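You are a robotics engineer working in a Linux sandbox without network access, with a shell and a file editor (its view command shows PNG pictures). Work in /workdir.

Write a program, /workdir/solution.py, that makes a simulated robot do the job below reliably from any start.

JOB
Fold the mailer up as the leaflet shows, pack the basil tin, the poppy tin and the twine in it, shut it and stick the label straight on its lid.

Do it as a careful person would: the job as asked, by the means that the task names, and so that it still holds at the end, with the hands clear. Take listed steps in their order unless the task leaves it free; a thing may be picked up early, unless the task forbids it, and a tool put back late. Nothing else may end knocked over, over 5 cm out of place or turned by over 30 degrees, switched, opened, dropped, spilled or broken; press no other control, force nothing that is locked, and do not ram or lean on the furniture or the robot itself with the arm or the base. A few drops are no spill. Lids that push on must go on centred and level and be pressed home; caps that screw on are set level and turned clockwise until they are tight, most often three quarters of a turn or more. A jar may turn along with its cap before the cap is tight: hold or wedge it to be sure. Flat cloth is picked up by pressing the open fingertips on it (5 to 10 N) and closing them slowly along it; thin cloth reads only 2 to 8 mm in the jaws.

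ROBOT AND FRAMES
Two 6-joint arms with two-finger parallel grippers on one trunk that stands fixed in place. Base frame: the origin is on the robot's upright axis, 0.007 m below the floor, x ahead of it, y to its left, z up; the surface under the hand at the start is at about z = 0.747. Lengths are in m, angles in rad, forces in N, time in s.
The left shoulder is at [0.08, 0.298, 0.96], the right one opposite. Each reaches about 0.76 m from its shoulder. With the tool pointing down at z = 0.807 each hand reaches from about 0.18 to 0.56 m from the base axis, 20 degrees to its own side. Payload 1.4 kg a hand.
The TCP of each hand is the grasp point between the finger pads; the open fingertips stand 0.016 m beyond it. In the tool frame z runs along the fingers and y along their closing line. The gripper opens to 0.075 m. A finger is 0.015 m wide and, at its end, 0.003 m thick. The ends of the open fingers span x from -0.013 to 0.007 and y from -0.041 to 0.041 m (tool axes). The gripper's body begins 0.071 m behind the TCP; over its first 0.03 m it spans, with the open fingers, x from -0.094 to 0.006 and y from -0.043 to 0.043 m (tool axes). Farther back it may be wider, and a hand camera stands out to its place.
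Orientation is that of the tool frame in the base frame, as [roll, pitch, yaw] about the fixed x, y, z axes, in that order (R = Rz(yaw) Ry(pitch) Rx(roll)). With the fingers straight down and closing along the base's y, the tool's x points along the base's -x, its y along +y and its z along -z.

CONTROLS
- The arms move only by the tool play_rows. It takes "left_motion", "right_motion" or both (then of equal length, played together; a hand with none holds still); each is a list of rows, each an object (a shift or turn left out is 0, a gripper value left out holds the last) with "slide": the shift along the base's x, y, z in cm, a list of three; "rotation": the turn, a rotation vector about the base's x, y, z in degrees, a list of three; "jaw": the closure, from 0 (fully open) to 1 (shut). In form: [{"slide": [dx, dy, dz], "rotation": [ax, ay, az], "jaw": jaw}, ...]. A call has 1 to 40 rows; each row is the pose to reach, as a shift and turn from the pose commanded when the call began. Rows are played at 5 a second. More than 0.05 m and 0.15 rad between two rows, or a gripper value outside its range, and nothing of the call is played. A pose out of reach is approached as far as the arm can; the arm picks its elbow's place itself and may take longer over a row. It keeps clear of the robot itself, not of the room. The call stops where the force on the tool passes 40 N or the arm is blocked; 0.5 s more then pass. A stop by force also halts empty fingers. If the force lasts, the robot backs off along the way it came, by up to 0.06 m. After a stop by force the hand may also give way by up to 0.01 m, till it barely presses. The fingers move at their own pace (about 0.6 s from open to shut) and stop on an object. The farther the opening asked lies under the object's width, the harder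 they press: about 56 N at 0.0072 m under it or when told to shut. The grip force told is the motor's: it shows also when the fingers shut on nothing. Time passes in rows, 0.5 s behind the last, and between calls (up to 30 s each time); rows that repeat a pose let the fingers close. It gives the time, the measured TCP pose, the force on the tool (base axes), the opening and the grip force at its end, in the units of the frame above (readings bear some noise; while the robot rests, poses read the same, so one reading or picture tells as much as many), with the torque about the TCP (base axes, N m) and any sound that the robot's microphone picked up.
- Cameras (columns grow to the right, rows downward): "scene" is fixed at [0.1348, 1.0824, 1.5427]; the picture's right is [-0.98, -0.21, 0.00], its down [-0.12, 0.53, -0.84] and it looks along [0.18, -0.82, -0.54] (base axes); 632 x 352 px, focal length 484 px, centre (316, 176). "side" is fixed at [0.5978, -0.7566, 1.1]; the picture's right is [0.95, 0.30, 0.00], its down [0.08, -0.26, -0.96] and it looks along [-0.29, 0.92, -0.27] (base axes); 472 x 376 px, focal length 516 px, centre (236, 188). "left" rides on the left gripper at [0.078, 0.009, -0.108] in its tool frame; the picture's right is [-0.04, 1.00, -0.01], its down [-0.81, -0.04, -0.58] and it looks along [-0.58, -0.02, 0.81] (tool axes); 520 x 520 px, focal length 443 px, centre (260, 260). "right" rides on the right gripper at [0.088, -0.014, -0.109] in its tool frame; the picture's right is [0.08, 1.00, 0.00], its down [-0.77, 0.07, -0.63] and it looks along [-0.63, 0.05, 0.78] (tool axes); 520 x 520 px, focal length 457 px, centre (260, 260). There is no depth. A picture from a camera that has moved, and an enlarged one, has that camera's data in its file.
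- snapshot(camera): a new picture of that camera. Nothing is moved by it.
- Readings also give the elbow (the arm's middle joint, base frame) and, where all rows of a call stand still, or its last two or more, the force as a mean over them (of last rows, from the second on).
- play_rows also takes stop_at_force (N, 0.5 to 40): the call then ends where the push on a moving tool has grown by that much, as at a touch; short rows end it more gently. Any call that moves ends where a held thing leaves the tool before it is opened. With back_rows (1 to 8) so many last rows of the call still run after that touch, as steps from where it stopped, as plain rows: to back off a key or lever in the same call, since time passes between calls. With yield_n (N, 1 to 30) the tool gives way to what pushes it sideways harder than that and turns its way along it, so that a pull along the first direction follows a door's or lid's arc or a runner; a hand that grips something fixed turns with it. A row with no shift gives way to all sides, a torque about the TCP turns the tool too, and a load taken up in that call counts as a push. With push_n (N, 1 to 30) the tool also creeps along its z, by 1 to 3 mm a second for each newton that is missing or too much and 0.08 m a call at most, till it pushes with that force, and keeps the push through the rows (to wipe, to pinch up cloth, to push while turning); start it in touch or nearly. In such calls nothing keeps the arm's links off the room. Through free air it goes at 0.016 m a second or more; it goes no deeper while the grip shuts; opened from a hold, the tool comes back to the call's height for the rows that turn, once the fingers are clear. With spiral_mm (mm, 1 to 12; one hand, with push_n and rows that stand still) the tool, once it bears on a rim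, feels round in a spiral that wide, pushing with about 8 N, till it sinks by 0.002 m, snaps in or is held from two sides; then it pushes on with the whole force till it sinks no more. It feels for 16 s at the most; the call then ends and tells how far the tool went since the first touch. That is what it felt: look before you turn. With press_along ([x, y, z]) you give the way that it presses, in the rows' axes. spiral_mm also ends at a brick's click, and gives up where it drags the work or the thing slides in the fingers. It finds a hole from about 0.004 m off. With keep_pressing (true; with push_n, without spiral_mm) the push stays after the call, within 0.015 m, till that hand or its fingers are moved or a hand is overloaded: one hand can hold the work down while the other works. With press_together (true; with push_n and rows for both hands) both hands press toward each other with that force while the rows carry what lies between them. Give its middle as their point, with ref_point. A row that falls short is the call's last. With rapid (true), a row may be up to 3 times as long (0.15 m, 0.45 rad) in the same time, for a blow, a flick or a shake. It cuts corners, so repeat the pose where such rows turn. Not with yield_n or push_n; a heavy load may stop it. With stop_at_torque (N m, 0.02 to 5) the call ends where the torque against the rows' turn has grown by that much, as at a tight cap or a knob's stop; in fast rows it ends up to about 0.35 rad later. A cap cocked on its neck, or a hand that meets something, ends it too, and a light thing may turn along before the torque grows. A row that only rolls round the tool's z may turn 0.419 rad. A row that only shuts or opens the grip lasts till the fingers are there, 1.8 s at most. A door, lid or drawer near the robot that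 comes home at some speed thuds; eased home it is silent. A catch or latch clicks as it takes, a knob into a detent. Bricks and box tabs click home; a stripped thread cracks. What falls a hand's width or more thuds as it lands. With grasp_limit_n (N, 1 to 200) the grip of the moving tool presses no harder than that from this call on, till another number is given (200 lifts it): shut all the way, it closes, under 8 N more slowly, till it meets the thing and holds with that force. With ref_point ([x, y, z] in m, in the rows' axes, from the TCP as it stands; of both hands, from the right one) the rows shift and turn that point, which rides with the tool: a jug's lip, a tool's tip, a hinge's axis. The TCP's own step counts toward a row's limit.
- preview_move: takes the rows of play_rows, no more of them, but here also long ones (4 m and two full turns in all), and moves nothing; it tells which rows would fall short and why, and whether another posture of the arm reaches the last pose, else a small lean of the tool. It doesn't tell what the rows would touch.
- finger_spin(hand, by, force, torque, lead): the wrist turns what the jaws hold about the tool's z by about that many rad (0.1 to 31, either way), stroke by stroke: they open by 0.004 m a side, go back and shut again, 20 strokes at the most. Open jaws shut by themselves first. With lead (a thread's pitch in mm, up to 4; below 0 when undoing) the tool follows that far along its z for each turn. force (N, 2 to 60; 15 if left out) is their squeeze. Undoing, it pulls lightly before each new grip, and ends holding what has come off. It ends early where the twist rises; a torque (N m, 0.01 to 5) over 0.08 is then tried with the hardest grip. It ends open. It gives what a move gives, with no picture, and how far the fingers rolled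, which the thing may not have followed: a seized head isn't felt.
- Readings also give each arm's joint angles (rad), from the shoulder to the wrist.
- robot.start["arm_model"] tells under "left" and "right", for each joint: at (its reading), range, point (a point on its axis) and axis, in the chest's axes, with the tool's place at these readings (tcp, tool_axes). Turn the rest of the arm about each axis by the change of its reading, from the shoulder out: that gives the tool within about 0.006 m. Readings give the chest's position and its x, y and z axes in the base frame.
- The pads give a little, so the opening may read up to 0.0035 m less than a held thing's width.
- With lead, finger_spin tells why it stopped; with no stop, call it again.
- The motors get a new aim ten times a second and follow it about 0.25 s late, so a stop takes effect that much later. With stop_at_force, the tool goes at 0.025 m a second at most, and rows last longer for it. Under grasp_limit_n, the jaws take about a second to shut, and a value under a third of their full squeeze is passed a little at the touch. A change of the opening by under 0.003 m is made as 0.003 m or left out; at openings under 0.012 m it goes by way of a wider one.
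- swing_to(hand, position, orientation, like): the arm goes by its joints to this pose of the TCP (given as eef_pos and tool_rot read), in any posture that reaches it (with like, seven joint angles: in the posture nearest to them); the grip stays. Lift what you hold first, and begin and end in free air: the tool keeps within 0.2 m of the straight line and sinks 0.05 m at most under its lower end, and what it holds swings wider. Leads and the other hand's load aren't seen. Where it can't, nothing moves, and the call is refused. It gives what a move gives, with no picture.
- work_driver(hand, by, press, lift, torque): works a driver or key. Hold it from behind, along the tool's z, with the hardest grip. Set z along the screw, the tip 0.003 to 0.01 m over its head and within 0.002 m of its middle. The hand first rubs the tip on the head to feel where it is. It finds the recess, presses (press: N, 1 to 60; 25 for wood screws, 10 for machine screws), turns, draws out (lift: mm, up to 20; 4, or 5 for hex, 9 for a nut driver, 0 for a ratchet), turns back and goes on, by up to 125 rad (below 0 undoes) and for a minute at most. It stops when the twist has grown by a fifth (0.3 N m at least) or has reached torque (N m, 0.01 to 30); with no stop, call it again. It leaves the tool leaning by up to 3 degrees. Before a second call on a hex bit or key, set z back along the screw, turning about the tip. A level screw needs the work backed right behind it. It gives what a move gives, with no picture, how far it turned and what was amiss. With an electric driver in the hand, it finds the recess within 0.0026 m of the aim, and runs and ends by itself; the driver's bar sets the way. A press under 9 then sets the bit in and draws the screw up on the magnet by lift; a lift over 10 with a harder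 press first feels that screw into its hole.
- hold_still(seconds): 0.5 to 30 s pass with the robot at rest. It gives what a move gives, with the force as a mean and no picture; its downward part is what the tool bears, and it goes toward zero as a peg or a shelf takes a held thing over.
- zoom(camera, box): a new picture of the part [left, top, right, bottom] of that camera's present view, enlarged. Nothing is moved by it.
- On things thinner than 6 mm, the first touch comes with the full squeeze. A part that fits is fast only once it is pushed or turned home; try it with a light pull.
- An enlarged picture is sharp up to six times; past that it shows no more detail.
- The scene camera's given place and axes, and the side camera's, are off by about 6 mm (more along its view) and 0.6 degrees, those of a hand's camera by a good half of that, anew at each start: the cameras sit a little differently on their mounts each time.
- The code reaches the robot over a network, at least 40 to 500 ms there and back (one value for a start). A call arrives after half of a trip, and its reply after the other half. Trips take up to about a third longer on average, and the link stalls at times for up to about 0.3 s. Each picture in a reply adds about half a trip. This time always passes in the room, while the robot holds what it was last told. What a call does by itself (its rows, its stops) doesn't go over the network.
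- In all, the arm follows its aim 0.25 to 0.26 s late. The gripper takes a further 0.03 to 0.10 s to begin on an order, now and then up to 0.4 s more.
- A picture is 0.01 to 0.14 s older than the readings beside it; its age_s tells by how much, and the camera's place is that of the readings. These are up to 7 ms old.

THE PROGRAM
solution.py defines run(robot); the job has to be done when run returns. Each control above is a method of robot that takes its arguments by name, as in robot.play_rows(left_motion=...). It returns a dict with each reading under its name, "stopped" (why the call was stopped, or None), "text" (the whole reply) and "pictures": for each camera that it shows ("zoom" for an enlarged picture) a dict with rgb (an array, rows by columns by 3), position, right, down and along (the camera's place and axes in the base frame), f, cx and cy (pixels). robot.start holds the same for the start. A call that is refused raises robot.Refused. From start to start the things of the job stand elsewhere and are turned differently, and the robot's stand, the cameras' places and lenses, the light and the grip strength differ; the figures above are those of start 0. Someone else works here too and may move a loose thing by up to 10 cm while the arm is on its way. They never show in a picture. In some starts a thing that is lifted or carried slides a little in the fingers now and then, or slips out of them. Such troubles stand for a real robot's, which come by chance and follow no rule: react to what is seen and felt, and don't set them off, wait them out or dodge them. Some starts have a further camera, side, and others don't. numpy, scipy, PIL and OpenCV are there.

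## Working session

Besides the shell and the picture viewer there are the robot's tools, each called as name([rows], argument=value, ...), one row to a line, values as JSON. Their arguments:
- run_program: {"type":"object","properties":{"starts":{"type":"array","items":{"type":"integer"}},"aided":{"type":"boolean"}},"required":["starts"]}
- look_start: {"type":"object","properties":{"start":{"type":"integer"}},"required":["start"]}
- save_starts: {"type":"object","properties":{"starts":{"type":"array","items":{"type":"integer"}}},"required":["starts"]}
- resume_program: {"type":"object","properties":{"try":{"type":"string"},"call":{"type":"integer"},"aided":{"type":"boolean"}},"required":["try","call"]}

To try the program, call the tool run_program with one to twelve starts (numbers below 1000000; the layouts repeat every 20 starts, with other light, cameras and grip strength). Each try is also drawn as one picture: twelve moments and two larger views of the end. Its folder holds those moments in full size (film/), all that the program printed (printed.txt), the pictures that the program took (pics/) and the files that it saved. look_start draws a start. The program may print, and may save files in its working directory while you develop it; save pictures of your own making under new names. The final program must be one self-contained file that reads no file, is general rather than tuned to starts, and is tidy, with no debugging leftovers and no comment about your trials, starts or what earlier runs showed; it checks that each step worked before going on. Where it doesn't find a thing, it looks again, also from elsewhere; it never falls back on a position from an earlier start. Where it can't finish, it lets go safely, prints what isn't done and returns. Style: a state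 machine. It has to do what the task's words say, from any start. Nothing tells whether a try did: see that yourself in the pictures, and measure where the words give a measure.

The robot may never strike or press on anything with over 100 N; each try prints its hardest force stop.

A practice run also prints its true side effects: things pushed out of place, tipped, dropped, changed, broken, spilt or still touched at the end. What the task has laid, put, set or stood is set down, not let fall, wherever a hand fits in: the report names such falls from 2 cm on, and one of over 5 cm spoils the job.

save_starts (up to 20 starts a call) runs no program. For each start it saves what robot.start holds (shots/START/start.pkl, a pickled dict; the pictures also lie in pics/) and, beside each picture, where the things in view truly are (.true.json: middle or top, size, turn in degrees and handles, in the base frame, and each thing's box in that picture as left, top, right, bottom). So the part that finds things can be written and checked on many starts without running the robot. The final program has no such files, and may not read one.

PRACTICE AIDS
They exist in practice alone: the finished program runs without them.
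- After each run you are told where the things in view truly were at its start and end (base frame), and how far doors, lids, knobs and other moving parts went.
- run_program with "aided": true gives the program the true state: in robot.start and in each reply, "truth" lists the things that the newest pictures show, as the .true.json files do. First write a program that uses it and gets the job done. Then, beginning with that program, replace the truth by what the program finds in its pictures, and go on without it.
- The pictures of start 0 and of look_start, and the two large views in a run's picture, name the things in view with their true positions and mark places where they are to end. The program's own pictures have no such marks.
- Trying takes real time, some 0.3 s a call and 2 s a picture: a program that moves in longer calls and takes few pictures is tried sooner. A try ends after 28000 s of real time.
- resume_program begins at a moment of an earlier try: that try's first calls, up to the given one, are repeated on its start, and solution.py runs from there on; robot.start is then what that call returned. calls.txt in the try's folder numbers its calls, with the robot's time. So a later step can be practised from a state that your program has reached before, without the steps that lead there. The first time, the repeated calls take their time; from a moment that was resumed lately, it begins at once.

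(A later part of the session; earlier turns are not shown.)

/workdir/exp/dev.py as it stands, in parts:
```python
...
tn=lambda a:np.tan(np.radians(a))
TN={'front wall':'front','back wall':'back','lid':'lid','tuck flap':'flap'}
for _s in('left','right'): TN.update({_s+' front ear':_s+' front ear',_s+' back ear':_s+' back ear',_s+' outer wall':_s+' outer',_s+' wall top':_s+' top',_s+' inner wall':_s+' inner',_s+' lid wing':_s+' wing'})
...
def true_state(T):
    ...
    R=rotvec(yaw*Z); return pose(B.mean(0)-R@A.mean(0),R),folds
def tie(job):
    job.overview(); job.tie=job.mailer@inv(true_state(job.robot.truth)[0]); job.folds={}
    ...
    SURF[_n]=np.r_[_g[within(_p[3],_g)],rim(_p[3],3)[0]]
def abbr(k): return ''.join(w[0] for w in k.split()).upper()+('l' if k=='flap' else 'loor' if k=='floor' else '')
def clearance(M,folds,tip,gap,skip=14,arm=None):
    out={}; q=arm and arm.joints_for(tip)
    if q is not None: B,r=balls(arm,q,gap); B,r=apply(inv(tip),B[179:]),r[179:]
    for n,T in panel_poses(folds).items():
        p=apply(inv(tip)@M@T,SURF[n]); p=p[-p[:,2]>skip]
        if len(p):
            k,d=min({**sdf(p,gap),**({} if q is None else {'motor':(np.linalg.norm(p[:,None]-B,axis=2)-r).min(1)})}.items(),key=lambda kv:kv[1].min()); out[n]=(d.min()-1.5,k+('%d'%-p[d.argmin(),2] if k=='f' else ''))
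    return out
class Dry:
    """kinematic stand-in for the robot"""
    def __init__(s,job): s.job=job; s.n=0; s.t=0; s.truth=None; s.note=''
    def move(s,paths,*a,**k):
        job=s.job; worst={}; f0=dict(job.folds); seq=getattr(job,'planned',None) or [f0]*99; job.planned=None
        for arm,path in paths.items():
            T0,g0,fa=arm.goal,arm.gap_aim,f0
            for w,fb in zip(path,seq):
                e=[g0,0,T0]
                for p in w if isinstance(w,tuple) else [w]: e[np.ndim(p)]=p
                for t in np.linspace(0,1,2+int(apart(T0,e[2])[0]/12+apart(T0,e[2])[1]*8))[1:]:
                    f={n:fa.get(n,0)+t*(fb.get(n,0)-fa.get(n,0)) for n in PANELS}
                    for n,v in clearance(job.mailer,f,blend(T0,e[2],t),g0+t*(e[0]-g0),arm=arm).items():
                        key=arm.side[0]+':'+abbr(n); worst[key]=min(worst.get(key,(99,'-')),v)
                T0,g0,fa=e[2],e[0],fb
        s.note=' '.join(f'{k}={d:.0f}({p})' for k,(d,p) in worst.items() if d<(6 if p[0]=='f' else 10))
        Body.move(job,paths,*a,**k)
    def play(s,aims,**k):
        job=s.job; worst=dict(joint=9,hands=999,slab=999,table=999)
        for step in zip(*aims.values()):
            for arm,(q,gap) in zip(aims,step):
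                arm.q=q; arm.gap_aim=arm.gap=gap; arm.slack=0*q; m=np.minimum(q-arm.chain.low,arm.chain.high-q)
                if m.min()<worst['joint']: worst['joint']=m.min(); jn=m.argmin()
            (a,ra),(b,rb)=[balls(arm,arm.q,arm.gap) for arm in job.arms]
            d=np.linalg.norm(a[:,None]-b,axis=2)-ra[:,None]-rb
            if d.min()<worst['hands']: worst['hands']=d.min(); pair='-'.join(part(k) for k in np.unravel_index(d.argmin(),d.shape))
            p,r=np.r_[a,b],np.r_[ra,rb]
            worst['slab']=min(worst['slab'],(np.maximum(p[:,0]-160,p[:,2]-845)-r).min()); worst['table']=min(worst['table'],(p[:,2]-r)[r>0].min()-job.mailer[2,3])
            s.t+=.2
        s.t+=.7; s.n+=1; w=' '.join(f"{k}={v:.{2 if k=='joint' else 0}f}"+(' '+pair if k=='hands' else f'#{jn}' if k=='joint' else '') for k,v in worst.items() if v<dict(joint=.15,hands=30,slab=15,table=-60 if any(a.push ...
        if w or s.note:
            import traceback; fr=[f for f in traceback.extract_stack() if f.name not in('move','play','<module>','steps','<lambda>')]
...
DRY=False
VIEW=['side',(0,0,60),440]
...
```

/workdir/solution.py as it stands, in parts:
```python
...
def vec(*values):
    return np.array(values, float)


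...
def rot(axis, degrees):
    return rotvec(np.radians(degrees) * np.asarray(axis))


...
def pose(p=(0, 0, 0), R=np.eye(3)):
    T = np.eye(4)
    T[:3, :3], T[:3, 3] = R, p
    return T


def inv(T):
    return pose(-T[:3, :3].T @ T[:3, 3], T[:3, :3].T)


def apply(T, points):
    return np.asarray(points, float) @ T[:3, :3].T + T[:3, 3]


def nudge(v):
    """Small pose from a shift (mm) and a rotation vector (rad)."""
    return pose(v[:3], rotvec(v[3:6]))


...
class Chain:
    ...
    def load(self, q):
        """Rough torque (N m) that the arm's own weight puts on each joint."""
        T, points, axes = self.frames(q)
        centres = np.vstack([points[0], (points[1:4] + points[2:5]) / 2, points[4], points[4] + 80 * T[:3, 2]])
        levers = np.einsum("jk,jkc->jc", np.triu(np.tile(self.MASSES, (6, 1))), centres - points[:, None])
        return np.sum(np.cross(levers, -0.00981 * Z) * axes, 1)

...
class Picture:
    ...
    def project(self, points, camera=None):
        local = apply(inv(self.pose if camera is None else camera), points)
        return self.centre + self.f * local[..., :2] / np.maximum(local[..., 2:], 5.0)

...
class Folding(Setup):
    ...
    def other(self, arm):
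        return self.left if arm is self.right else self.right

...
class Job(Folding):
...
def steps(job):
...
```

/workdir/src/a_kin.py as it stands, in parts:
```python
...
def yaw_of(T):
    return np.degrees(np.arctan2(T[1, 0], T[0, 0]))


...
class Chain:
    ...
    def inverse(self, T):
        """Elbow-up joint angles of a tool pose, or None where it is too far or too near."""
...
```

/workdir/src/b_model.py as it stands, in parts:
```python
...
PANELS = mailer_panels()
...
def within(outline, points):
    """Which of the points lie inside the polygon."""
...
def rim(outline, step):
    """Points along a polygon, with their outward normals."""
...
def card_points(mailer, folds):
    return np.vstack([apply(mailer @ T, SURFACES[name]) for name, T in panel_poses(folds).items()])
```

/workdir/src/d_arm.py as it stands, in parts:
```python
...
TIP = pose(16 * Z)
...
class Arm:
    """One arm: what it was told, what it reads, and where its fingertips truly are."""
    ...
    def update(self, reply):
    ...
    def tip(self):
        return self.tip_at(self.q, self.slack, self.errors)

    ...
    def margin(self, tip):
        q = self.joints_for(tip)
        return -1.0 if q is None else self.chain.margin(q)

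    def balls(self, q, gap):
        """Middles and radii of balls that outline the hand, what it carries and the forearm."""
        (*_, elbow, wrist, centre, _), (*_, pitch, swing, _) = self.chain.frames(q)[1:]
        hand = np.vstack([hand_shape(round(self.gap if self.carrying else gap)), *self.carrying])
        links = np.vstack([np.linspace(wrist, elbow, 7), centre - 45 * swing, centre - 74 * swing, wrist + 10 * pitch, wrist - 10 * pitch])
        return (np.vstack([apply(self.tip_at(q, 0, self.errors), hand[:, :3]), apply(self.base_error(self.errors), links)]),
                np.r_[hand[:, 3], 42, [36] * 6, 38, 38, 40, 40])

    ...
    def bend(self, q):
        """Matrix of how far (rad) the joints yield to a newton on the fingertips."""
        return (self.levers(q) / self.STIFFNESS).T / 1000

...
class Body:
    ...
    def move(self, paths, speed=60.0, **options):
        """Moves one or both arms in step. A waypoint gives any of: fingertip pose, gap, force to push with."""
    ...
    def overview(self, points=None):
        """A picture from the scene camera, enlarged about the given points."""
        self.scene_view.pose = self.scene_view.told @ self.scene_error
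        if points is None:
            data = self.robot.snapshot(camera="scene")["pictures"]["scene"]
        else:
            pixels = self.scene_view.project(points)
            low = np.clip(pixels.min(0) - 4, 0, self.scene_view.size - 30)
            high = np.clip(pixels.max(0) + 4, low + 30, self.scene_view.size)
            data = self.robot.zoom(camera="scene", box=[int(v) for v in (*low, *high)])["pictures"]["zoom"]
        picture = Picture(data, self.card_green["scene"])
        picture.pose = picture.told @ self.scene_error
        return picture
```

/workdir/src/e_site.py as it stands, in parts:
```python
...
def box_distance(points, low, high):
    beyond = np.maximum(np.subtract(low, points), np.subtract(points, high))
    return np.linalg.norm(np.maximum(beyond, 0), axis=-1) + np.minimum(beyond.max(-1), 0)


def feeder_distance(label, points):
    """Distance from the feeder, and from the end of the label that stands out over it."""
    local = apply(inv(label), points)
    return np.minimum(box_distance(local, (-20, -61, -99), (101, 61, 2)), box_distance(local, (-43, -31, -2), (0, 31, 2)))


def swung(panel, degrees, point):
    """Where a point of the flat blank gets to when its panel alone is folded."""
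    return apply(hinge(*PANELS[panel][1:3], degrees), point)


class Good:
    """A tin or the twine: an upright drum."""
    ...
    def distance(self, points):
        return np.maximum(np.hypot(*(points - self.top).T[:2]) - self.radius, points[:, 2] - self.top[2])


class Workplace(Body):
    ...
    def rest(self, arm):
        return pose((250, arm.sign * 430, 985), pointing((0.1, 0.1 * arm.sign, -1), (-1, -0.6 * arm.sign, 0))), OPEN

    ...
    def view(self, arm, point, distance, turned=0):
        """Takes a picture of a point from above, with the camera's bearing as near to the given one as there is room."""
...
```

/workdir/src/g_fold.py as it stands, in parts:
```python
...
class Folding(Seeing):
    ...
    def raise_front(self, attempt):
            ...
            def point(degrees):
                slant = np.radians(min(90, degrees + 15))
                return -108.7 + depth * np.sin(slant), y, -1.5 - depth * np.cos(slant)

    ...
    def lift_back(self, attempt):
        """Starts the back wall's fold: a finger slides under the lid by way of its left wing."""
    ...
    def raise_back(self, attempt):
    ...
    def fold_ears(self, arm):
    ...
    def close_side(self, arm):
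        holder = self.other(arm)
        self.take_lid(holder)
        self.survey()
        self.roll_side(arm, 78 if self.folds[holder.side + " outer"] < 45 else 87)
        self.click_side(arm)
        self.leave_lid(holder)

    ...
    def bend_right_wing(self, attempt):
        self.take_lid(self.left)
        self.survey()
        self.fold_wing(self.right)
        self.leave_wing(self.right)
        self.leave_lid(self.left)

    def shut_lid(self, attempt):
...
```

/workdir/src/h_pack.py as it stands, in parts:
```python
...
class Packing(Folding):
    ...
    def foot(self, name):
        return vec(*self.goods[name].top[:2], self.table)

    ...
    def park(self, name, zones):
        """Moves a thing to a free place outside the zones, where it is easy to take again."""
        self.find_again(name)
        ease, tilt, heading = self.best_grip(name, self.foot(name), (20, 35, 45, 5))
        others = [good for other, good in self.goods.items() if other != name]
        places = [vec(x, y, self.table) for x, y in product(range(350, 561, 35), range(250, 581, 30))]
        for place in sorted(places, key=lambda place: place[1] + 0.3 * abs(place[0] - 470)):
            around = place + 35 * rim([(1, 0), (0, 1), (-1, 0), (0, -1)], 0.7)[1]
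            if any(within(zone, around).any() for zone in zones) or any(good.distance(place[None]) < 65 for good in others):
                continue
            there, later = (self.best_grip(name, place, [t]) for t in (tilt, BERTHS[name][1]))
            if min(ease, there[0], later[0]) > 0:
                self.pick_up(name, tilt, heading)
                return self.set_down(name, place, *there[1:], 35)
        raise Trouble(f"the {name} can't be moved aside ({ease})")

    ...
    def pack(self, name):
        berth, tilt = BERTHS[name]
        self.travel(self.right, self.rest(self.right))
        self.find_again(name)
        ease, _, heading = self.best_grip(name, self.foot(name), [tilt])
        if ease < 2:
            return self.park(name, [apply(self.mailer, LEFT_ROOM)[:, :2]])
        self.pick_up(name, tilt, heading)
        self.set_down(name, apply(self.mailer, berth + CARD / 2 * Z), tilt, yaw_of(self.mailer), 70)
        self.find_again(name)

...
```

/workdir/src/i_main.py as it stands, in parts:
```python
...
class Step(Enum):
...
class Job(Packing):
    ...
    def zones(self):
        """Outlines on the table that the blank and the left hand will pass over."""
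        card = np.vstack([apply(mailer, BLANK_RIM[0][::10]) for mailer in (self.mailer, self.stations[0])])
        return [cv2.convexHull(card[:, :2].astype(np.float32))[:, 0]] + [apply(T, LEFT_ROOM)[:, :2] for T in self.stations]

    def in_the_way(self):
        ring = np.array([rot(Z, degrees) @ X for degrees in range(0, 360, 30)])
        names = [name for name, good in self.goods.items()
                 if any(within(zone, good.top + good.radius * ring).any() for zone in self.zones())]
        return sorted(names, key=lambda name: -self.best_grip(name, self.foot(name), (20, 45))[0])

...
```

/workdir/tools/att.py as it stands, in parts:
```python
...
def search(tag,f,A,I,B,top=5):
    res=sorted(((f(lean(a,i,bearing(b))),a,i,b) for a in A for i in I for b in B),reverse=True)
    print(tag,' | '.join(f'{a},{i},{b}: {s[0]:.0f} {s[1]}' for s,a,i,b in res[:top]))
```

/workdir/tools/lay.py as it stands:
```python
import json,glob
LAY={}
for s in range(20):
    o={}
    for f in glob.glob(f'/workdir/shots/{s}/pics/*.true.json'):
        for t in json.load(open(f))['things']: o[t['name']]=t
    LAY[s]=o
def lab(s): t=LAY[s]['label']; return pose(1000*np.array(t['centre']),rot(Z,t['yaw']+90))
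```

```bash
cd /workdir && cp exp/dev.py old/v2/dev_old.py && python3 - <<'E'
o=open('/workdir/old/v2/dev_old.py').read()
keep=o[o.index("TN={'front wall'"):o.index("def tie(job)")]
open('/workdir/exp/dev.py','w').write('''

import pickle, os, time, sys, zlib, copy, traceback
np.set_printoptions(precision=1,suppress=True,linewidth=200)
STATE=None; GLANCE='^$'; VIEW=['scene',(0,0,70),400]; STOP=None; AID=('measure','spot_goods','spot_label','check_label'); LOG=[]; steps=None; DRY=False
def say(*a):
    with open('trace.txt','a') as f: print(*a,file=f)
class Spy:
    """development wrapper: counts calls, keeps truth"""
    def __init__(s,robot): s.r=robot; s.start=robot.start; s.Refused=robot.Refused; s.n=0; s.seen={}; s.t=0
    @property
    def truth(s): return list(s.seen.values())
    def __getattr__(s,name):
        def f(**k):
            r=getattr(s.r,name)(**k); s.n+=1; s.t=r.get('time',s.t)
            if name in('zoom','snapshot'):
                s.seen.update({t['name']:t for t in r.get('truth') or []})
                if 'heard' in r['text']: say('  [%d]'%s.n,r['text'])
            else:
                s.seen={}
                extra=[l for l in r['text'].split('\\n') if not l.startswith(('time','left_','right_','chest','left joints','right joints'))]
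                if extra: say('  [%d]'%s.n,extra)
            return r
        return f
def save(job,tag):
    r=job.robot; job.robot=None
    pickle.dump((job.__dict__,r.n),open(f'state_{r.n}_{tag}.pkl','wb')); job.robot=r
def restore(robot,path):
    d,n=pickle.load(open(path,'rb')); job=Job.__new__(Job); job.__dict__.update(d); job.robot=robot; robot.n=n; return job
for _c in (Arm,Chain,Picture,Good):
    _c.__module__='__main__'; setattr(sys.modules['__main__'],_c.__name__,_c)
def peek(job,cam,P,w):
    if not hasattr(job,'_pk'): job._pk={}
    if cam in('left','right'):
        a=getattr(job,cam); p=job._pk[cam]=job._pk.get(cam) or job.look(a); p.pose=a.tip@a.mount@nudge(a.errors[a.MOUNT])
    if cam not in job._pk: job._pk[cam]=Picture(job.robot.snapshot(camera=cam)['pictures'][cam])
    p=job._pk[cam]; P=apply(job.mailer,P); u=p.project(P); h=w*p.f/np.linalg.norm(P-p.pose[:3,3])/2
    job.robot.zoom(camera=cam,box=[int(v) for v in (*np.clip(u-h,0,p.size-10),*np.clip(u+h,10,p.size))])
'''+keep+'''
def abbr(k): return ''.join(w[0] for w in k.split()).upper()+('l' if k=='flap' else 'loor' if k=='floor' else '')
def log(job,kind,pictures,**k):
    def light(p): p=copy.copy(p); p.rgb=cv2.imencode('.png',p.rgb)[1]; return p
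    def arm(a): a=copy.copy(a); a.sights=a.fingers=[]; return a
    with open('log.pkl','ab') as f: pickle.dump(dict(kind=kind,n=job.robot.n,step=job.step_name,pictures=[light(p) for p in pictures],arms=[arm(a) for a in job.arms],mailer=job.mailer,folds=dict(job.folds),goods=dict(job.goods),feeder=job.feeder,tie=getattr(job,'tie',None),truth=job.robot.truth,**k),f)
def tell(job,tag):
    M,f=true_state(job.robot.truth)
    d=np.eye(4) if M is None else inv(job.mailer)@job.tie@M; shown=job.__dict__.setdefault('shown',{}); ch={k:v for k,v in f.items() if abs(v-shown.get(k,0))>1.5}; shown.update(ch)
    tilt=[t['tilt'] for t in job.robot.truth if t['name']=='mailer']
    say(' ',tag,'[%d]'%job.robot.n,'d',d[:3,3].round().astype(int),'%.1f'%yaw_of(d),'tilt%s'%tilt if tilt!=[0] else '',' '.join(abbr(k)+'=%.0f'%v for k,v in ch.items()))
    return M,f
def trace(job,tag,cond=True):
    if cond: say('   ',tag)
def glance(job,tag):
    if re.search(GLANCE,job.step_name+' '+tag): peek(job,*VIEW); tell(job,tag)
class Halt(BaseException): pass
def checkpoint(job,step,attempt):
    job.step_name=step.name; save(job,step.name); say(f'{step.name} #{attempt} call {job.robot.n} t {job.robot.t:.0f}'); SEQ.append(step.name)
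    if step.name==STOP: raise Halt
SEQ=[]
def aided_measure(job,pictures):
    pictures=pictures+[job.overview(card_points(job.mailer,job.folds)[:,None]+30*np.r_[np.eye(3),-np.eye(3)])]
    log(job,'measure',pictures); M,f=tell(job,'survey')
    if M is not None: job.mailer=job.tie@M; job.mailer[2,3]=job.z0
    job.folds.update(f)
def aided_spot_goods(job,picture):
    log(job,'goods',[picture])
    for t in job.robot.truth:
        if t['name'] in GOODS: job.goods[t['name']]=Good(apply(job.tie,1000*vec(*t['centre'][:2],t['foot_top_z'][1])),500*t['size'][0])
def aided_spot_label(job,picture):
    log(job,'label',[picture])
    for t in job.robot.truth:
        if t['name']=='label': job.feeder=job.tie@pose(1000*np.array(t['centre']),rot(Z,t['yaw']+90))
def aided_check_label(job,picture): log(job,'held',[picture,job.look(job.right)])
_find=Job.find_mailer
def find_mailer(job):
    _find(job); job.z0=job.mailer[2,3]
    if job.robot.truth: job.tie=job.mailer@inv(true_state(job.robot.truth)[0])
Job.find_mailer,Job.trace,Job.glance,Job.checkpoint=find_mailer,trace,glance,checkpoint
def run(robot):
    for n in AID: setattr(Job,n,globals()['aided_'+n])
    job=restore(Spy(robot),STATE) if STATE else Job(Spy(robot))
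    try: steps(job) if steps else job.run(Step[job.step_name] if STATE else Step.FIND)
    except Halt: pass
    except Exception: print(traceback.format_exc()[-600:]); say(traceback.format_exc())
    print(' '.join(f'{k}{v if v>1 else ""}' for k,v in Counter(SEQ).items()))
''')
E
cat > tools/dry.py <<'E'
# kinematic rehearsal of the whole job on saved layouts
import glob,sys,os
os.chdir('/tmp')
for f in sorted(glob.glob('/workdir/src/*.py'))+['/workdir/exp/dev.py','/workdir/tools/lay.py']: exec(compile(open(f).read(),f,'exec'))
VERB=os.environ.get('V'); FOOT={'left':[],'right':[]}
say=lambda *a: print(*a) if VERB or 'travel' in a[-1] else None
class Fake:
    class Refused(Exception): pass
    def __init__(s,k): s.start=pickle.load(open(f'/workdir/shots/{k}/start.pkl','rb')); s.n=s.t=0; s.k=k
    def snapshot(s,camera): return s.start
def card_green_at(*a): return .3
finger_edges=sight_blank=lambda *a:None
class DryJob(Job):
    def find_mailer(s):
        s.move({a:[s.rest(a)] for a in s.arms},200); s.mailer=true_state(list(LAY[s.robot.k].values()))[0]
    def measure(s,p): pass
    def check_label(s,p): pass
    def glance(s,t): pass
    def settle(s,*a,**k): pass
    def look(s,a): a.mount=np.eye(4); return s.scene_view
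    def spot_label(s,p): s.feeder=lab(s.robot.k)
    def find_again(s,n): s.view(s.left,s.goods[n].top,230)
    def spot_goods(s,p):
        for n in GOODS: t=LAY[s.robot.k][n]; s.goods[n]=Good(1000*vec(*t['centre'][:2],t['foot_top_z'][1]),500*t['size'][0])
    def pick_up(s,n,*a): s.width=2*s.goods[n].radius; s.target=n; Job.pick_up(s,n,*a)
    def set_down(s,n,f,*a): Job.set_down(s,n,f,*a); s.width=0; s.target=None; s.notes.append(f'{n[0]}{f[:2].round().astype(int)}') if s.step_name=='CLEAR' or a[-1]<50 else 0
    def checkpoint(s,step,k): s.step_name=step.name; say(step.name); SEQ.append(step.name)
    def play(s,aims,**k):
        s.robot.n+=1; s.robot.t+=.7; worst={}
        for step in zip(*aims.values()):
            s.robot.t+=.2
            for arm,(q,gap) in zip(aims,step): arm.q=q; arm.gap_aim=gap; arm.gap=max(gap,s.width); arm.slack=0*q
            if s.mailer is None: continue
            for arm in aims:
                p,r=arm.balls(arm.q,arm.gap); o=s.other(arm); b,rb=o.balls(o.q,o.gap)
                d=dict(joint=arm.chain.margin(arm.q+arm.bend(arm.q)@arm.push)*100,hands=(cdist(p,b)-r[:,None]-rb).min()-15,stand=(box_distance(p,(-200,-440,0),(156,440,843))-r).min(),table=(p[:,2]-r)[r>10].min()-s.table)
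                if s.feeder is not None and s.step_name!='LABEL': d['feeder']=(feeder_distance(s.feeder,p)-r).min()
                d.update({n:(g.distance(p)-r).min() for n,g in s.goods.items() if n!=s.target})
                for n,v in d.items(): worst[arm.side[0]+':'+n]=min(v,worst.get(arm.side[0]+':'+n,99))
                fr=[f.name for f in traceback.extract_stack()]
                if 'travel' not in fr and 'drag' not in fr and s.step_name in('FRONT','LIFT','BACK','LEFT_EARS','RIGHT_EARS','LEFT_SIDE','RIGHT_SIDE','WING','SHUT'):
                    m=apply(inv(s.mailer),p); FOOT[arm.side].append((s.step_name,m,r))
        w=' '.join(f'{n}={v:.0f}' for n,v in worst.items() if v<3)
        if w: s.bad.setdefault(s.step_name+'/'+[f for f in fr if f not in('move','play','work')][-1],[]).append({n:v for n,v in worst.items() if v<3})
Arm.lead=lambda a,q,w,p:q; Arm.short=lambda a:0*Z
def dry(k):
    job=DryJob(Fake(k)); job.width=0; job.target=None; job.notes=[]; job.bad={}; SEQ.clear()
    job.run()
    print(k,'station',job.stations[0][:2,3].round(),round(yaw_of(job.stations[0])),'calls',job.robot.n,'t',round(job.robot.t),*job.notes,' '.join(f'{k}{v}' for k,v in Counter(SEQ).items() if v>1))
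    print('    ',' | '.join(n+' '+' '.join(f'{k}={min(d.get(k,99) for d in L):.0f}' for k in {k for d in L for k in d}) for n,L in job.bad.items()))
    return job
if __name__=='__main__':
    for k in map(int,sys.argv[1:]): dry(k)
    pickle.dump(FOOT,open('/tmp/foot.pkl','wb'))
E
python3 - <<'E'
s=open('/workdir/src/d_arm.py').read()
s=s.replace("pixels = self.scene_view.project(points)","pixels = self.scene_view.project(points).reshape(-1, 2)")
open('/workdir/src/d_arm.py','w').write(s)
E
printf '#!/bin/bash\ncd /workdir; cat src/*.py exp/dev.py > solution.py; echo "$*" >> solution.py; [ -n "$E" ] && cat exp/$E.py >> solution.py; python3 -m py_compile solution.py; date\n' > mk; rm -f dry exp/lib.py; export OMP_NUM_THREADS=1; time python3 tools/dry.py 11
```

```text
Not done: making room beside the blank; laying the blank square; raising the front wall; lifting the lid off the table; raising the back wall; sliding the mailer ahead; folding the left ears in; folding the right ears in; closing the left side; closing the right side; packing the basil tin; packing the poppy tin; packing the twine; folding the lid's right wing in; shutting the lid; sticking the label on
11 station [342. -20.] 0 calls 105 t 230 p[455 280] p[455 280] p[455 280] p[455 280] p[455 280] p[455 280] p[455 280] p[455 280] CLEAR8
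     
real	0m6.200s
user	0m5.807s
sys	0m0.152s
```

```bash
cd /workdir && cat > tools/ed.py <<'E'
def ed(f,*pairs):
    p='/workdir/'+(f if '/' in f else [x for x in __import__('glob').glob('src/%s_*.py'%f,root_dir='/workdir')][0]); s=open(p).read()
    for a,b in zip(pairs[::2],pairs[1::2]):
        if isinstance(a,tuple):
            i=s.index(a[0]); j=s.index(a[1],i+1) if a[1] else len(s); s=s[:i]+b+s[j:]
        else:
            assert s.count(a)==1,(s.count(a),a); s=s.replace(a,b)
    open(p,'w').write(s)
E
python3 - <<'E'
exec(open('/workdir/tools/ed.py').read())
ed('h','''            around = place + 35 * rim([(1, 0), (0, 1), (-1, 0), (0, -1)], 0.7)[1]
            if any(within(zone, around).any() for zone in zones) or''','''            if zone_distance(zones, place) < 35 or''',
'[apply(self.mailer, LEFT_ROOM)[:, :2]]','[apply(self.mailer, LEFT_ROOM)]')
ed('e','def swung(','''def zone_distance(zones, point):
    """Distance along the table from the nearest of the zones, each given by points that span it."""
    return -max(cv2.pointPolygonTest(cv2.convexHull(zone[:, :2].astype(np.float32)), point[:2].tolist(), True)
                for zone in zones)


def swung(''')
ed('i',('        return [cv2.convexHull','\n\n'),'        return [card] + [apply(station, LEFT_ROOM) for station in self.stations]',
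('        ring = ','        return sorted'),'        names = [name for name, good in self.goods.items() if zone_distance(self.zones(), good.top) < good.radius]\n')
E
export OMP_NUM_THREADS=1; (python3 tools/dry.py 0 1 2 3 4 5 6 7 8 9 > /tmp/a.txt 2>&1 &  python3 tools/dry.py 10 11 12 13 14 15 16 17 18 19 > /tmp/b.txt 2>&1; wait); cat /tmp/a.txt /tmp/b.txt | cut -c1-420 | awk '!s[$0]++'
```

```text
    left travel spare 2 ends 25 -29
    right travel spare 1 ends 75 2
0 station [330.  10.] 0 calls 364 t 1010 b[455 340] LIFT2
     FRONT/sweep l:hands=-1 r:hands=-1 | FRONT/pry l:hands=-1 r:hands=-1 | FRONT/travel r:hands=-13 l:hands=-29 | LEFT_EARS/sweep r:hands=-12 l:hands=-12 | RIGHT_EARS/sweep l:hands=-12 r:hands=-12 | RIGHT_SIDE/click_side r:hands=3 | TWINE/set_down l:basil tin=1 l:poppy tin=2 | LABEL/stick_label r:basil tin=-7
    left travel spare 2 ends 25 -30
Trouble in lifting the lid off the table: the left arm can't reach [529. 152. 808.]
Not done: lifting the lid off the table; raising the back wall; sliding the mailer ahead; folding the left ears in; folding the right ears in; closing the left side; closing the right side; packing the basil tin; packing the poppy tin; packing the twine; folding the lid's right wing in; shutting the lid; sticking the label on
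1 station [362.  20.] -5 calls 164 t 546 p[385 340] LIFT9
     FRONT/sweep l:hands=-2 r:hands=-2 | FRONT/pry l:hands=-2 r:hands=-2 | FRONT/travel r:hands=-15 l:hands=-30 | LIFT/sweep r:hands=-18 l:hands=-18 | LIFT/pry r:hands=-18 l:hands=-18
    left travel spare 2 ends 25 -32
Trouble in lifting the lid off the table: the left arm can't reach [524.  97. 814.]
2 station [346. -20.] -10 calls 174 t 557 p[490 280] t[385 310] CLEAR2 LIFT9
     FRONT/sweep l:hands=-3 r:hands=-3 | FRONT/pry l:hands=-3 r:hands=-3 | FRONT/travel r:hands=-20 l:hands=-32
    left travel spare 2 ends 25 -24
3 station [362. -20.] 0 calls 364 t 1033 b[455 310] t[560 310] CLEAR2 LIFT2
     FRONT/sweep l:hands=2 r:hands=2 | FRONT/pry l:hands=2 r:hands=2 | FRONT/travel r:hands=-6 l:hands=-24 | LEFT_EARS/sweep r:hands=-12 l:hands=-12 | RIGHT_EARS/sweep l:hands=-12 r:hands=-12 | LEFT_SIDE/click_side l:hands=2 | TWINE/set_down l:basil tin=0 l:poppy tin=1 | LABEL/stick_label r:basil tin=-7
    left travel spare 1 ends 25 -30
4 station [330.  40.] 0 calls 363 t 1018 b[560 370] LIFT2
     FRONT/sweep l:hands=-3 r:hands=-3 | FRONT/pry l:hands=-3 r:hands=-3 | FRONT/travel r:hands=-15 l:hands=-30 | LEFT_EARS/sweep r:hands=-12 l:hands=-12 | LEFT_EARS/travel l:joint=-8 | LEFT_EARS/fold_ears l:joint=-1 | RIGHT_EARS/sweep l:hands=-12 r:hands=-12 | RIGHT_SIDE/click_side r:hands=1 | TWINE/set_down l:basil tin=0 l:poppy tin=0 | LABEL/stick_label r:basil tin=-7
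    left travel spare 2 ends 25 -26
    left travel spare -0 ends 30 7
5 station [345. -20.] 0 calls 375 t 1030 b[455 310] p[350 310] CLEAR2 LIFT2
     FRONT/sweep l:hands=1 r:hands=1 | FRONT/pry l:hands=1 r:hands=1 | FRONT/travel r:hands=-8 l:hands=-26 | LEFT_EARS/sweep r:hands=-12 l:hands=-12 | RIGHT_EARS/sweep l:hands=-12 r:hands=-12 | LEFT_SIDE/click_side l:hands=2 | TWINE/set_down l:basil tin=0 l:poppy tin=0 | LABEL/stick_label r:basil tin=-7
6 station [330.  40.] 0 calls 362 t 1012 t[420 430] LIFT2
    left travel spare 2 ends 25 -28
    left travel spare -1 ends 30 7
    right travel spare -12 ends 28 -38
    right travel spare -6 ends 17 159
7 station [330. -20.] 0 calls 383 t 1065 b[455 310] p[560 310] t[350 310] CLEAR3 LIFT2
     FRONT/sweep l:hands=1 r:hands=1 | FRONT/pry l:hands=1 r:hands=1 | FRONT/raise_front r:stand=3 | FRONT/travel r:hands=-11 l:hands=-28 | LEFT_EARS/sweep r:hands=-12 l:hands=-12 | RIGHT_EARS/sweep l:hands=-12 r:hands=-12 | LEFT_SIDE/click_side l:hands=2 | TWINE/set_down l:basil tin=0 l:poppy tin=0 | LABEL/travel r:joint=-6 r:hands=-46 | LABEL/take_label r:joint=-6 | LABEL/stick_label l:hands=0 r:basil tin=-7 r:hand
    left travel spare 0 ends 25 -36
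Trouble in lifting the lid off the table: the left arm can't reach [510. 131. 801.]
8 station [330.  30.] -10 calls 176 t 546 b[490 340] p[385 370] t[560 400] CLEAR3 LIFT9
     FRONT/sweep l:hands=0 r:stand=-0 r:hands=0 | FRONT/pry l:hands=0 r:hands=0 | FRONT/travel r:hands=-22 r:stand=3 l:hands=-36 | FRONT/raise_front r:stand=-3
    left travel spare 0 ends 25 -31
Trouble in folding the left ears in: the left arm can't reach [304. 245. 803.]
Not done: folding the left ears in; folding the right ears in; closing the left side; closing the right side; packing the basil tin; packing the poppy tin; packing the twine; folding the lid's right wing in; shutting the lid; sticking the label on
9 station [330.  70.] 0 calls 176 t 539 p[525 400] LIFT2 LEFT_EARS4
     FRONT/sweep l:hands=-2 r:hands=-2 | FRONT/pry l:hands=-2 r:hands=-2 | FRONT/travel r:hands=-16 l:hands=-31 | LEFT_EARS/sweep r:hands=-12 l:hands=-12
    left travel spare 2 ends 25 -27
Trouble in packing the basil tin: the basil tin can't be moved aside (-7.199999999999903)
Not done: packing the basil tin; packing the poppy tin; packing the twine; folding the lid's right wing in; shutting the lid; sticking the label on
10 station [362.  20.] 0 calls 282 t 800 t[455 340] p[560 340] CLEAR2 LIFT2 BASIL5
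     FRONT/sweep l:hands=-1 r:hands=-1 | FRONT/pry l:hands=-1 r:hands=-1 | FRONT/travel l:hands=-27 r:hands=-8 | LEFT_EARS/sweep l:hands=-12 r:hands=-12 | RIGHT_EARS/sweep l:hands=-12 r:hands=-12 | RIGHT_SIDE/roll_side r:feeder=-2 | RIGHT_SIDE/sweep r:feeder=2 | RIGHT_SIDE/click_side r:hands=2
    left travel spare -1 ends 35 7
Trouble in sticking the label on: the right arm can't reach [ 504. -461.  856.]
Not done: sticking the label on
11 station [342. -20.] 0 calls 359 t 997 p[455 310] t[455 310] LIFT2 TWINE2
     FRONT/sweep l:hands=1 r:hands=1 | FRONT/pry l:hands=1 r:hands=1 | FRONT/travel l:hands=-26 r:hands=-8 | LEFT_EARS/sweep l:hands=-12 r:hands=-12 | RIGHT_EARS/sweep l:hands=-12 r:hands=-12 | LEFT_SIDE/click_side l:hands=2 | TWINE/set_down l:poppy tin=0 l:basil tin=0
12 station [330. -20.] 0 calls 387 t 1072 b[455 310] p[560 310] t[455 310] CLEAR2 LIFT2 TWINE2
     FRONT/sweep l:hands=1 r:hands=1 | FRONT/pry l:hands=1 r:hands=1 | FRONT/raise_front r:stand=3 | FRONT/travel l:hands=-28 r:hands=-11 | LEFT_EARS/sweep l:hands=-12 r:hands=-12 | RIGHT_EARS/travel r:feeder=2 | RIGHT_EARS/fold_ears r:feeder=-5 | RIGHT_EARS/sweep l:hands=-12 r:feeder=1 r:hands=-12 | LEFT_SIDE/click_side l:hands=2 | TWINE/set_down l:poppy tin=0 l:basil tin=0 | LABEL/stick_label r:basil tin=-7
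13 station [330. -20.] 0 calls 382 t 1055 b[455 310] p[560 310] t[350 310] CLEAR3 LIFT2
     FRONT/sweep l:hands=1 r:hands=1 | FRONT/pry l:hands=1 r:hands=1 | FRONT/raise_front r:stand=3 | FRONT/travel l:hands=-28 r:hands=-11 | LEFT_EARS/sweep l:hands=-12 r:hands=-12 | RIGHT_EARS/sweep l:hands=-12 r:hands=-12 | LEFT_SIDE/click_side l:hands=2 | TWINE/set_down l:poppy tin=0 l:basil tin=0 | LABEL/stick_label r:basil tin=-7
14 station [362.  40.] 0 calls 366 t 1033 p[525 370] t[350 400] CLEAR2 LIFT2
     FRONT/sweep l:hands=-2 r:hands=-2 | FRONT/pry l:hands=-2 r:hands=-2 | FRONT/travel l:hands=-28 r:hands=-11 | LEFT_EARS/sweep l:hands=-12 r:hands=-12 | LEFT_EARS/travel l:joint=-8 | LEFT_EARS/fold_ears l:joint=-1 | RIGHT_EARS/sweep l:hands=-12 r:hands=-12 | RIGHT_SIDE/click_side r:hands=1 | TWINE/set_down l:poppy tin=0 l:basil tin=0 | LABEL/stick_label r:basil tin=-7
    right travel spare 2 ends 107 1
15 station [330.  40.] 0 calls 373 t 1047 t[455 370] p[560 370] CLEAR2 LIFT2
     FRONT/sweep l:hands=-3 r:hands=-3 | FRONT/pry l:hands=-3 r:hands=-3 | FRONT/raise_front r:stand=3 | FRONT/travel l:hands=-30 r:hands=-15 | LEFT_EARS/sweep l:hands=-12 r:hands=-12 | LEFT_EARS/travel l:joint=-8 | LEFT_EARS/fold_ears l:joint=-1 | RIGHT_EARS/travel r:feeder=1 | RIGHT_EARS/fold_ears r:feeder=-3 | RIGHT_EARS/sweep l:hands=-12 r:feeder=1 r:hands=-12 | RIGHT_SIDE/click_side r:hands=1 | TWINE/set_down l:
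    left travel spare 2 ends 25 -35
Trouble in lifting the lid off the table: the left arm can't reach [497. 242. 805.]
16 station [330. 110.] -5 calls 153 t 571 LIFT9
     FRONT/raise_front r:stand=3 | FRONT/travel l:hands=-35 r:hands=-21 | LIFT/sweep l:hands=-24 r:hands=-24 | LIFT/pry l:hands=-24 r:hands=-24
    left travel spare 2 ends 25 -25
    left travel spare -3 ends 35 7
    right travel spare 1 ends 28 -6
17 station [362. -10.] 0 calls 370 t 1042 b[560 310] t[455 310] LIFT2 TWINE2
     FRONT/sweep l:hands=1 r:hands=1 | FRONT/pry l:hands=1 r:hands=1 | FRONT/travel l:hands=-25 r:hands=-7 | LEFT_EARS/sweep l:hands=-12 r:hands=-12 | RIGHT_EARS/sweep l:hands=-12 r:hands=-12 | LEFT_SIDE/click_side l:hands=2 | TWINE/set_down l:poppy tin=1 l:basil tin=0 | LABEL/travel r:hands=-6 r:joint=-1 | LABEL/take_label r:joint=-1 | LABEL/stick_label r:hands=-15 r:basil tin=-7
18 station [334. -10.] 0 calls 386 t 1058 p[455 310] t[560 310] b[350 310] CLEAR3 LIFT2
     FRONT/sweep l:hands=0 r:hands=0 | FRONT/pry l:hands=0 r:hands=0 | FRONT/travel l:hands=-28 r:hands=-12 | LEFT_EARS/sweep l:hands=-12 r:hands=-12 | RIGHT_EARS/sweep l:hands=-12 r:hands=-12 | LEFT_SIDE/click_side l:hands=3 | TWINE/set_down l:poppy tin=0 l:basil tin=0 | LABEL/stick_label r:basil tin=-7
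Trouble in folding the left ears in: the left arm can't reach [304. 225. 803.]
19 station [330.  50.] 0 calls 200 t 584 p[455 370] b[560 370] t[350 370] CLEAR3 LIFT2 LEFT_EARS4
     FRONT/sweep l:hands=-3 r:hands=-3 | FRONT/pry l:hands=-3 r:hands=-3 | FRONT/travel l:hands=-30 r:hands=-15 | LEFT_EARS/sweep l:hands=-12 r:hands=-12
```

```bash
cd /workdir && cat > tools/stations.py <<'E'
import sys; ARG=sys.argv[1:]; __name__='x'; exec(open('/workdir/tools/dry.py').read()); say=lambda *a:None
class J(DryJob):
    def survey(s): pass
    def travel(s,arm,w,speed=0): arm.goal=w[0]; arm.gap_aim=arm.gap=w[1]; s.move({arm:[w]}); 
    def move(s,paths,*a,**k):
        for step in zip(*paths.values()):
            for arm,w in zip(paths,step):
                e=[arm.gap_aim,arm.push,arm.goal]
                for p in w if isinstance(w,tuple) else [w]: e[np.ndim(p)]=p
                arm.gap_aim,arm.push,arm.goal=e; arm.gap=arm.gap_aim; q=arm.chain.inverse(arm.goal@inv(TIP))
                if q is None: s.w=min(s.w,(-99,arm.side[0]+'x')); continue
                arm.q=q; m=np.minimum(q-arm.chain.low,arm.chain.high-q); s.w=min(s.w,(round(100*m.min()),arm.side[0]+str(m.argmin())))
                p,r=arm.balls(q,arm.gap); FOOT[arm.side].append((s.step_name,apply(inv(s.mailer),p),r))
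job=J(Fake(0)); L,R=job.arms
ST=[('front',0,lambda:job.raise_front(0)),('pry',0,lambda:job.lift_back(0)),('lift',0,lambda:job.lift_back(0)),('back',0,lambda:job.raise_back(0)),('learsL',1,lambda:job.fold_ears(L)),('earsR',1,lambda:job.fold_ears(R)),('sideL',1,lambda:job.close_side(L)),('sideR',1,lambda:job.close_side(R)),('wing',1,lambda:job.bend_right_wing(0)),('shut',1,lambda:job.shut_lid(0))]
def row(x,y,yaw):
    job.folds=dict.fromkeys(PANELS,0.); o=[]
    for n,k,f in ST:
        job.mailer=pose((372 if k else x,y,743),rot(Z,yaw)); job.w=(99,''); job.step_name=n; f(); o.append('%4d%s'%job.w)
    return o
if not ARG:
    print(' '*13,*['%6s'%s[0] for s in ST]); print(L.chain.low,L.chain.high)
    for x,y,yaw in product((330,360),(-40,30,100),(-10,0,10)): print('%3d %4d %4d'%(x,y,yaw),*row(x,y,yaw))
else:
    row(345,0,0)
    for side,top in(('left',26),('right',78)):
        print(side,'x:',*['%4d'%x for x in range(-200,300,25)])
        for n,_,_ in ST:
            B=[(m,r) for s,m,r in FOOT[side] if s==n]
            if not B: continue
            m,r=map(np.concatenate,zip(*B)); k=m[:,2]-r<top; m,r=m[k],np.sqrt(r[k]**2-np.maximum(0,m[k,2]-top)**2)
            print('%7s'%n,*['%4d'%max([0,*(np.abs(m[:,1])+np.sqrt(np.maximum(0,r**2-np.maximum(0,abs(m[:,0]-x)-12)**2)))[abs(m[:,0]-x)<r+13]]) for x in range(-200,300,25)])
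E
python3 tools/stations.py; python3 tools/stations.py foot
```

```text
               front    pry   lift   back learsL  earsR  sideL  sideR   wing   shut
[-3.  -1.5  0.4 -1.5 -1.5 -2.1] [2.6 2.1 3.1 1.5 1.5 2.1]
330  -40  -10   72r3   25l2    8l2   34l3    2l5   22r2   34r3  -99lx  -99lx   27r2
330  -40    0   62r2   56l3   39l4   33r5   37l5   -8r5   18r3   17l3   17l3   -3l5
330  -40   10   52r2   64l3   42l4   15r5   31l2  -36r5   -3r3   24r5    9r5  -32l5
330   30  -10   60r3   69l3  -99lx  -10l3  -31l5   29r2   28l5   -3l3   -3l3    9l3
330   30    0   58r3   74l3   39l4   46l4   -2l5   32r5   18r3   18l3   18l3   32r3
330   30   10   57r3   77r3   38l4   43r5   22l2   -2r5  -99rx   35l3   35l3    1l5
330  100  -10   41r3   82l3  -99lx  -99lx  -62l5   42r2   32l5   -6l3   -6l3  -19l3
330  100    0   40r3   82r2    3l3   14l3  -42l5   55r2  -99rx   12l3   12l3   14l3
330  100   10   38r3   50r2   39l4   45l4  -15l5   28r5  -99rx   27l3   27l3  -99rx
360  -40  -10   66r3  -99lx  -99lx  -99lx    2l5   22r2   34r3  -99lx  -99lx   27r2
360  -40    0   65r3   21l2   39l4   35r5   37l5   -8r5   18r3   17l3   17l3   -3l5
360  -40   10   59r2   53l3   42l4   16r5   31l2  -36r5   -3r3   24r5    9r5  -32l5
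360   30  -10   54r3   41l2  -99lx  -99lx  -31l5   29r2   28l5   -3l3   -3l3    9l3
360   30    0   52r3   63l3   33l3   39l3   -2l5   32r5   18r3   18l3   18l3   32r3
360   30   10   51r3   59r2   38l4   42r5   22l2   -2r5  -99rx   35l3   35l3    1l5
360  100  -10   32r3   70l2  -99lx  -99lx  -62l5   42r2   32l5   -6l3   -6l3  -19l3
360  100    0   31r3   58r2  -99lx   -8l3  -42l5   55r2  -99rx   12l3   12l3   14l3
360  100   10   30r3   41r2   38l3   43l3  -15l5   28r5  -99rx   27l3   27l3  -99rx
left x: -200 -175 -150 -125 -100  -75  -50  -25    0   25   50   75  100  125  150  175  200  225  250  275
  front    0    0    0    0    0    0    0    0    0   71   71   71    0    0    0    0    0    0    0    0
    pry    0    0    0    0    0    0    0    0    0    0    0    0    0    0  153  154    0    0    0    0
   lift    0    0    0    0    0    0    0    0    0    0    0    0    0    0  232  232  232  232  232    0
   back    0    0    0    0    0    0    0    0    0    0    0    0    0    0    0    0    0    0    0    0
 learsL    0    0    0    0  237  243  242  139    0  132  150  152  140    0    0    0    0    0    0    0
  earsR    0    0    0    0    0    0    0   61   61   57    0    0    0    0    0    0    0    0    0    0
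  sideL    0    0    0    0    0    0  210  285  280  273  210    0    0    0    0    0    0    0    0    0
  sideR    0    0    0    0    0    0    0    0    0    0    0    0    0    0    0    0    0    0    0    0
   wing    0    0    0    0    0    0    0    0    0    0    0    0    0    0    0    0    0    0    0    0
   shut    0    0    0    0    0    0    0    0    0    0    0    0    0    0    0    0    0    0    0    0
right x: -200 -175 -150 -125 -100  -75  -50  -25    0   25   50   75  100  125  150  175  200  225  250  275
  front    0    0   64   64   64   64   64   45   44   43    0    0    0    0    0    0    0    0    0    0
    pry    0    0    0    0    0    0    0    0    0    0    0   98  207  219  217   98   90    0    0    0
   lift    0    0    0    0    0    0   73  192  194  182   65    0    0    0    0    0    0    0    0    0
   back    0    0    0    0    0    0  258  375  378  375  258    0    0    0    0    0    0    0    0    0
 learsL    0    0    0    0    0    0   91  212  215  210   87    0    0    0    0    0    0    0    0    0
  earsR    0    0    0  213  249  313  313  313  318  284  235  236  236  208    0    0    0    0    0    0
  sideL    0    0    0    0    0    0    0    0    0    0    0    0    0    0    0    0    0    0    0    0
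  sideR    0  109  125  339  339  330  333  367  370  367  363  362    0    0    0    0    0    0    0    0
   wing    0    0    0    0    0    0    0    0    0    0    0    0    0    0    0    0    0    0    0    0
   shut    0    0    0    0   56  187  188  169    0    0    0    0    0    0    0    0    0    0    0    0
```

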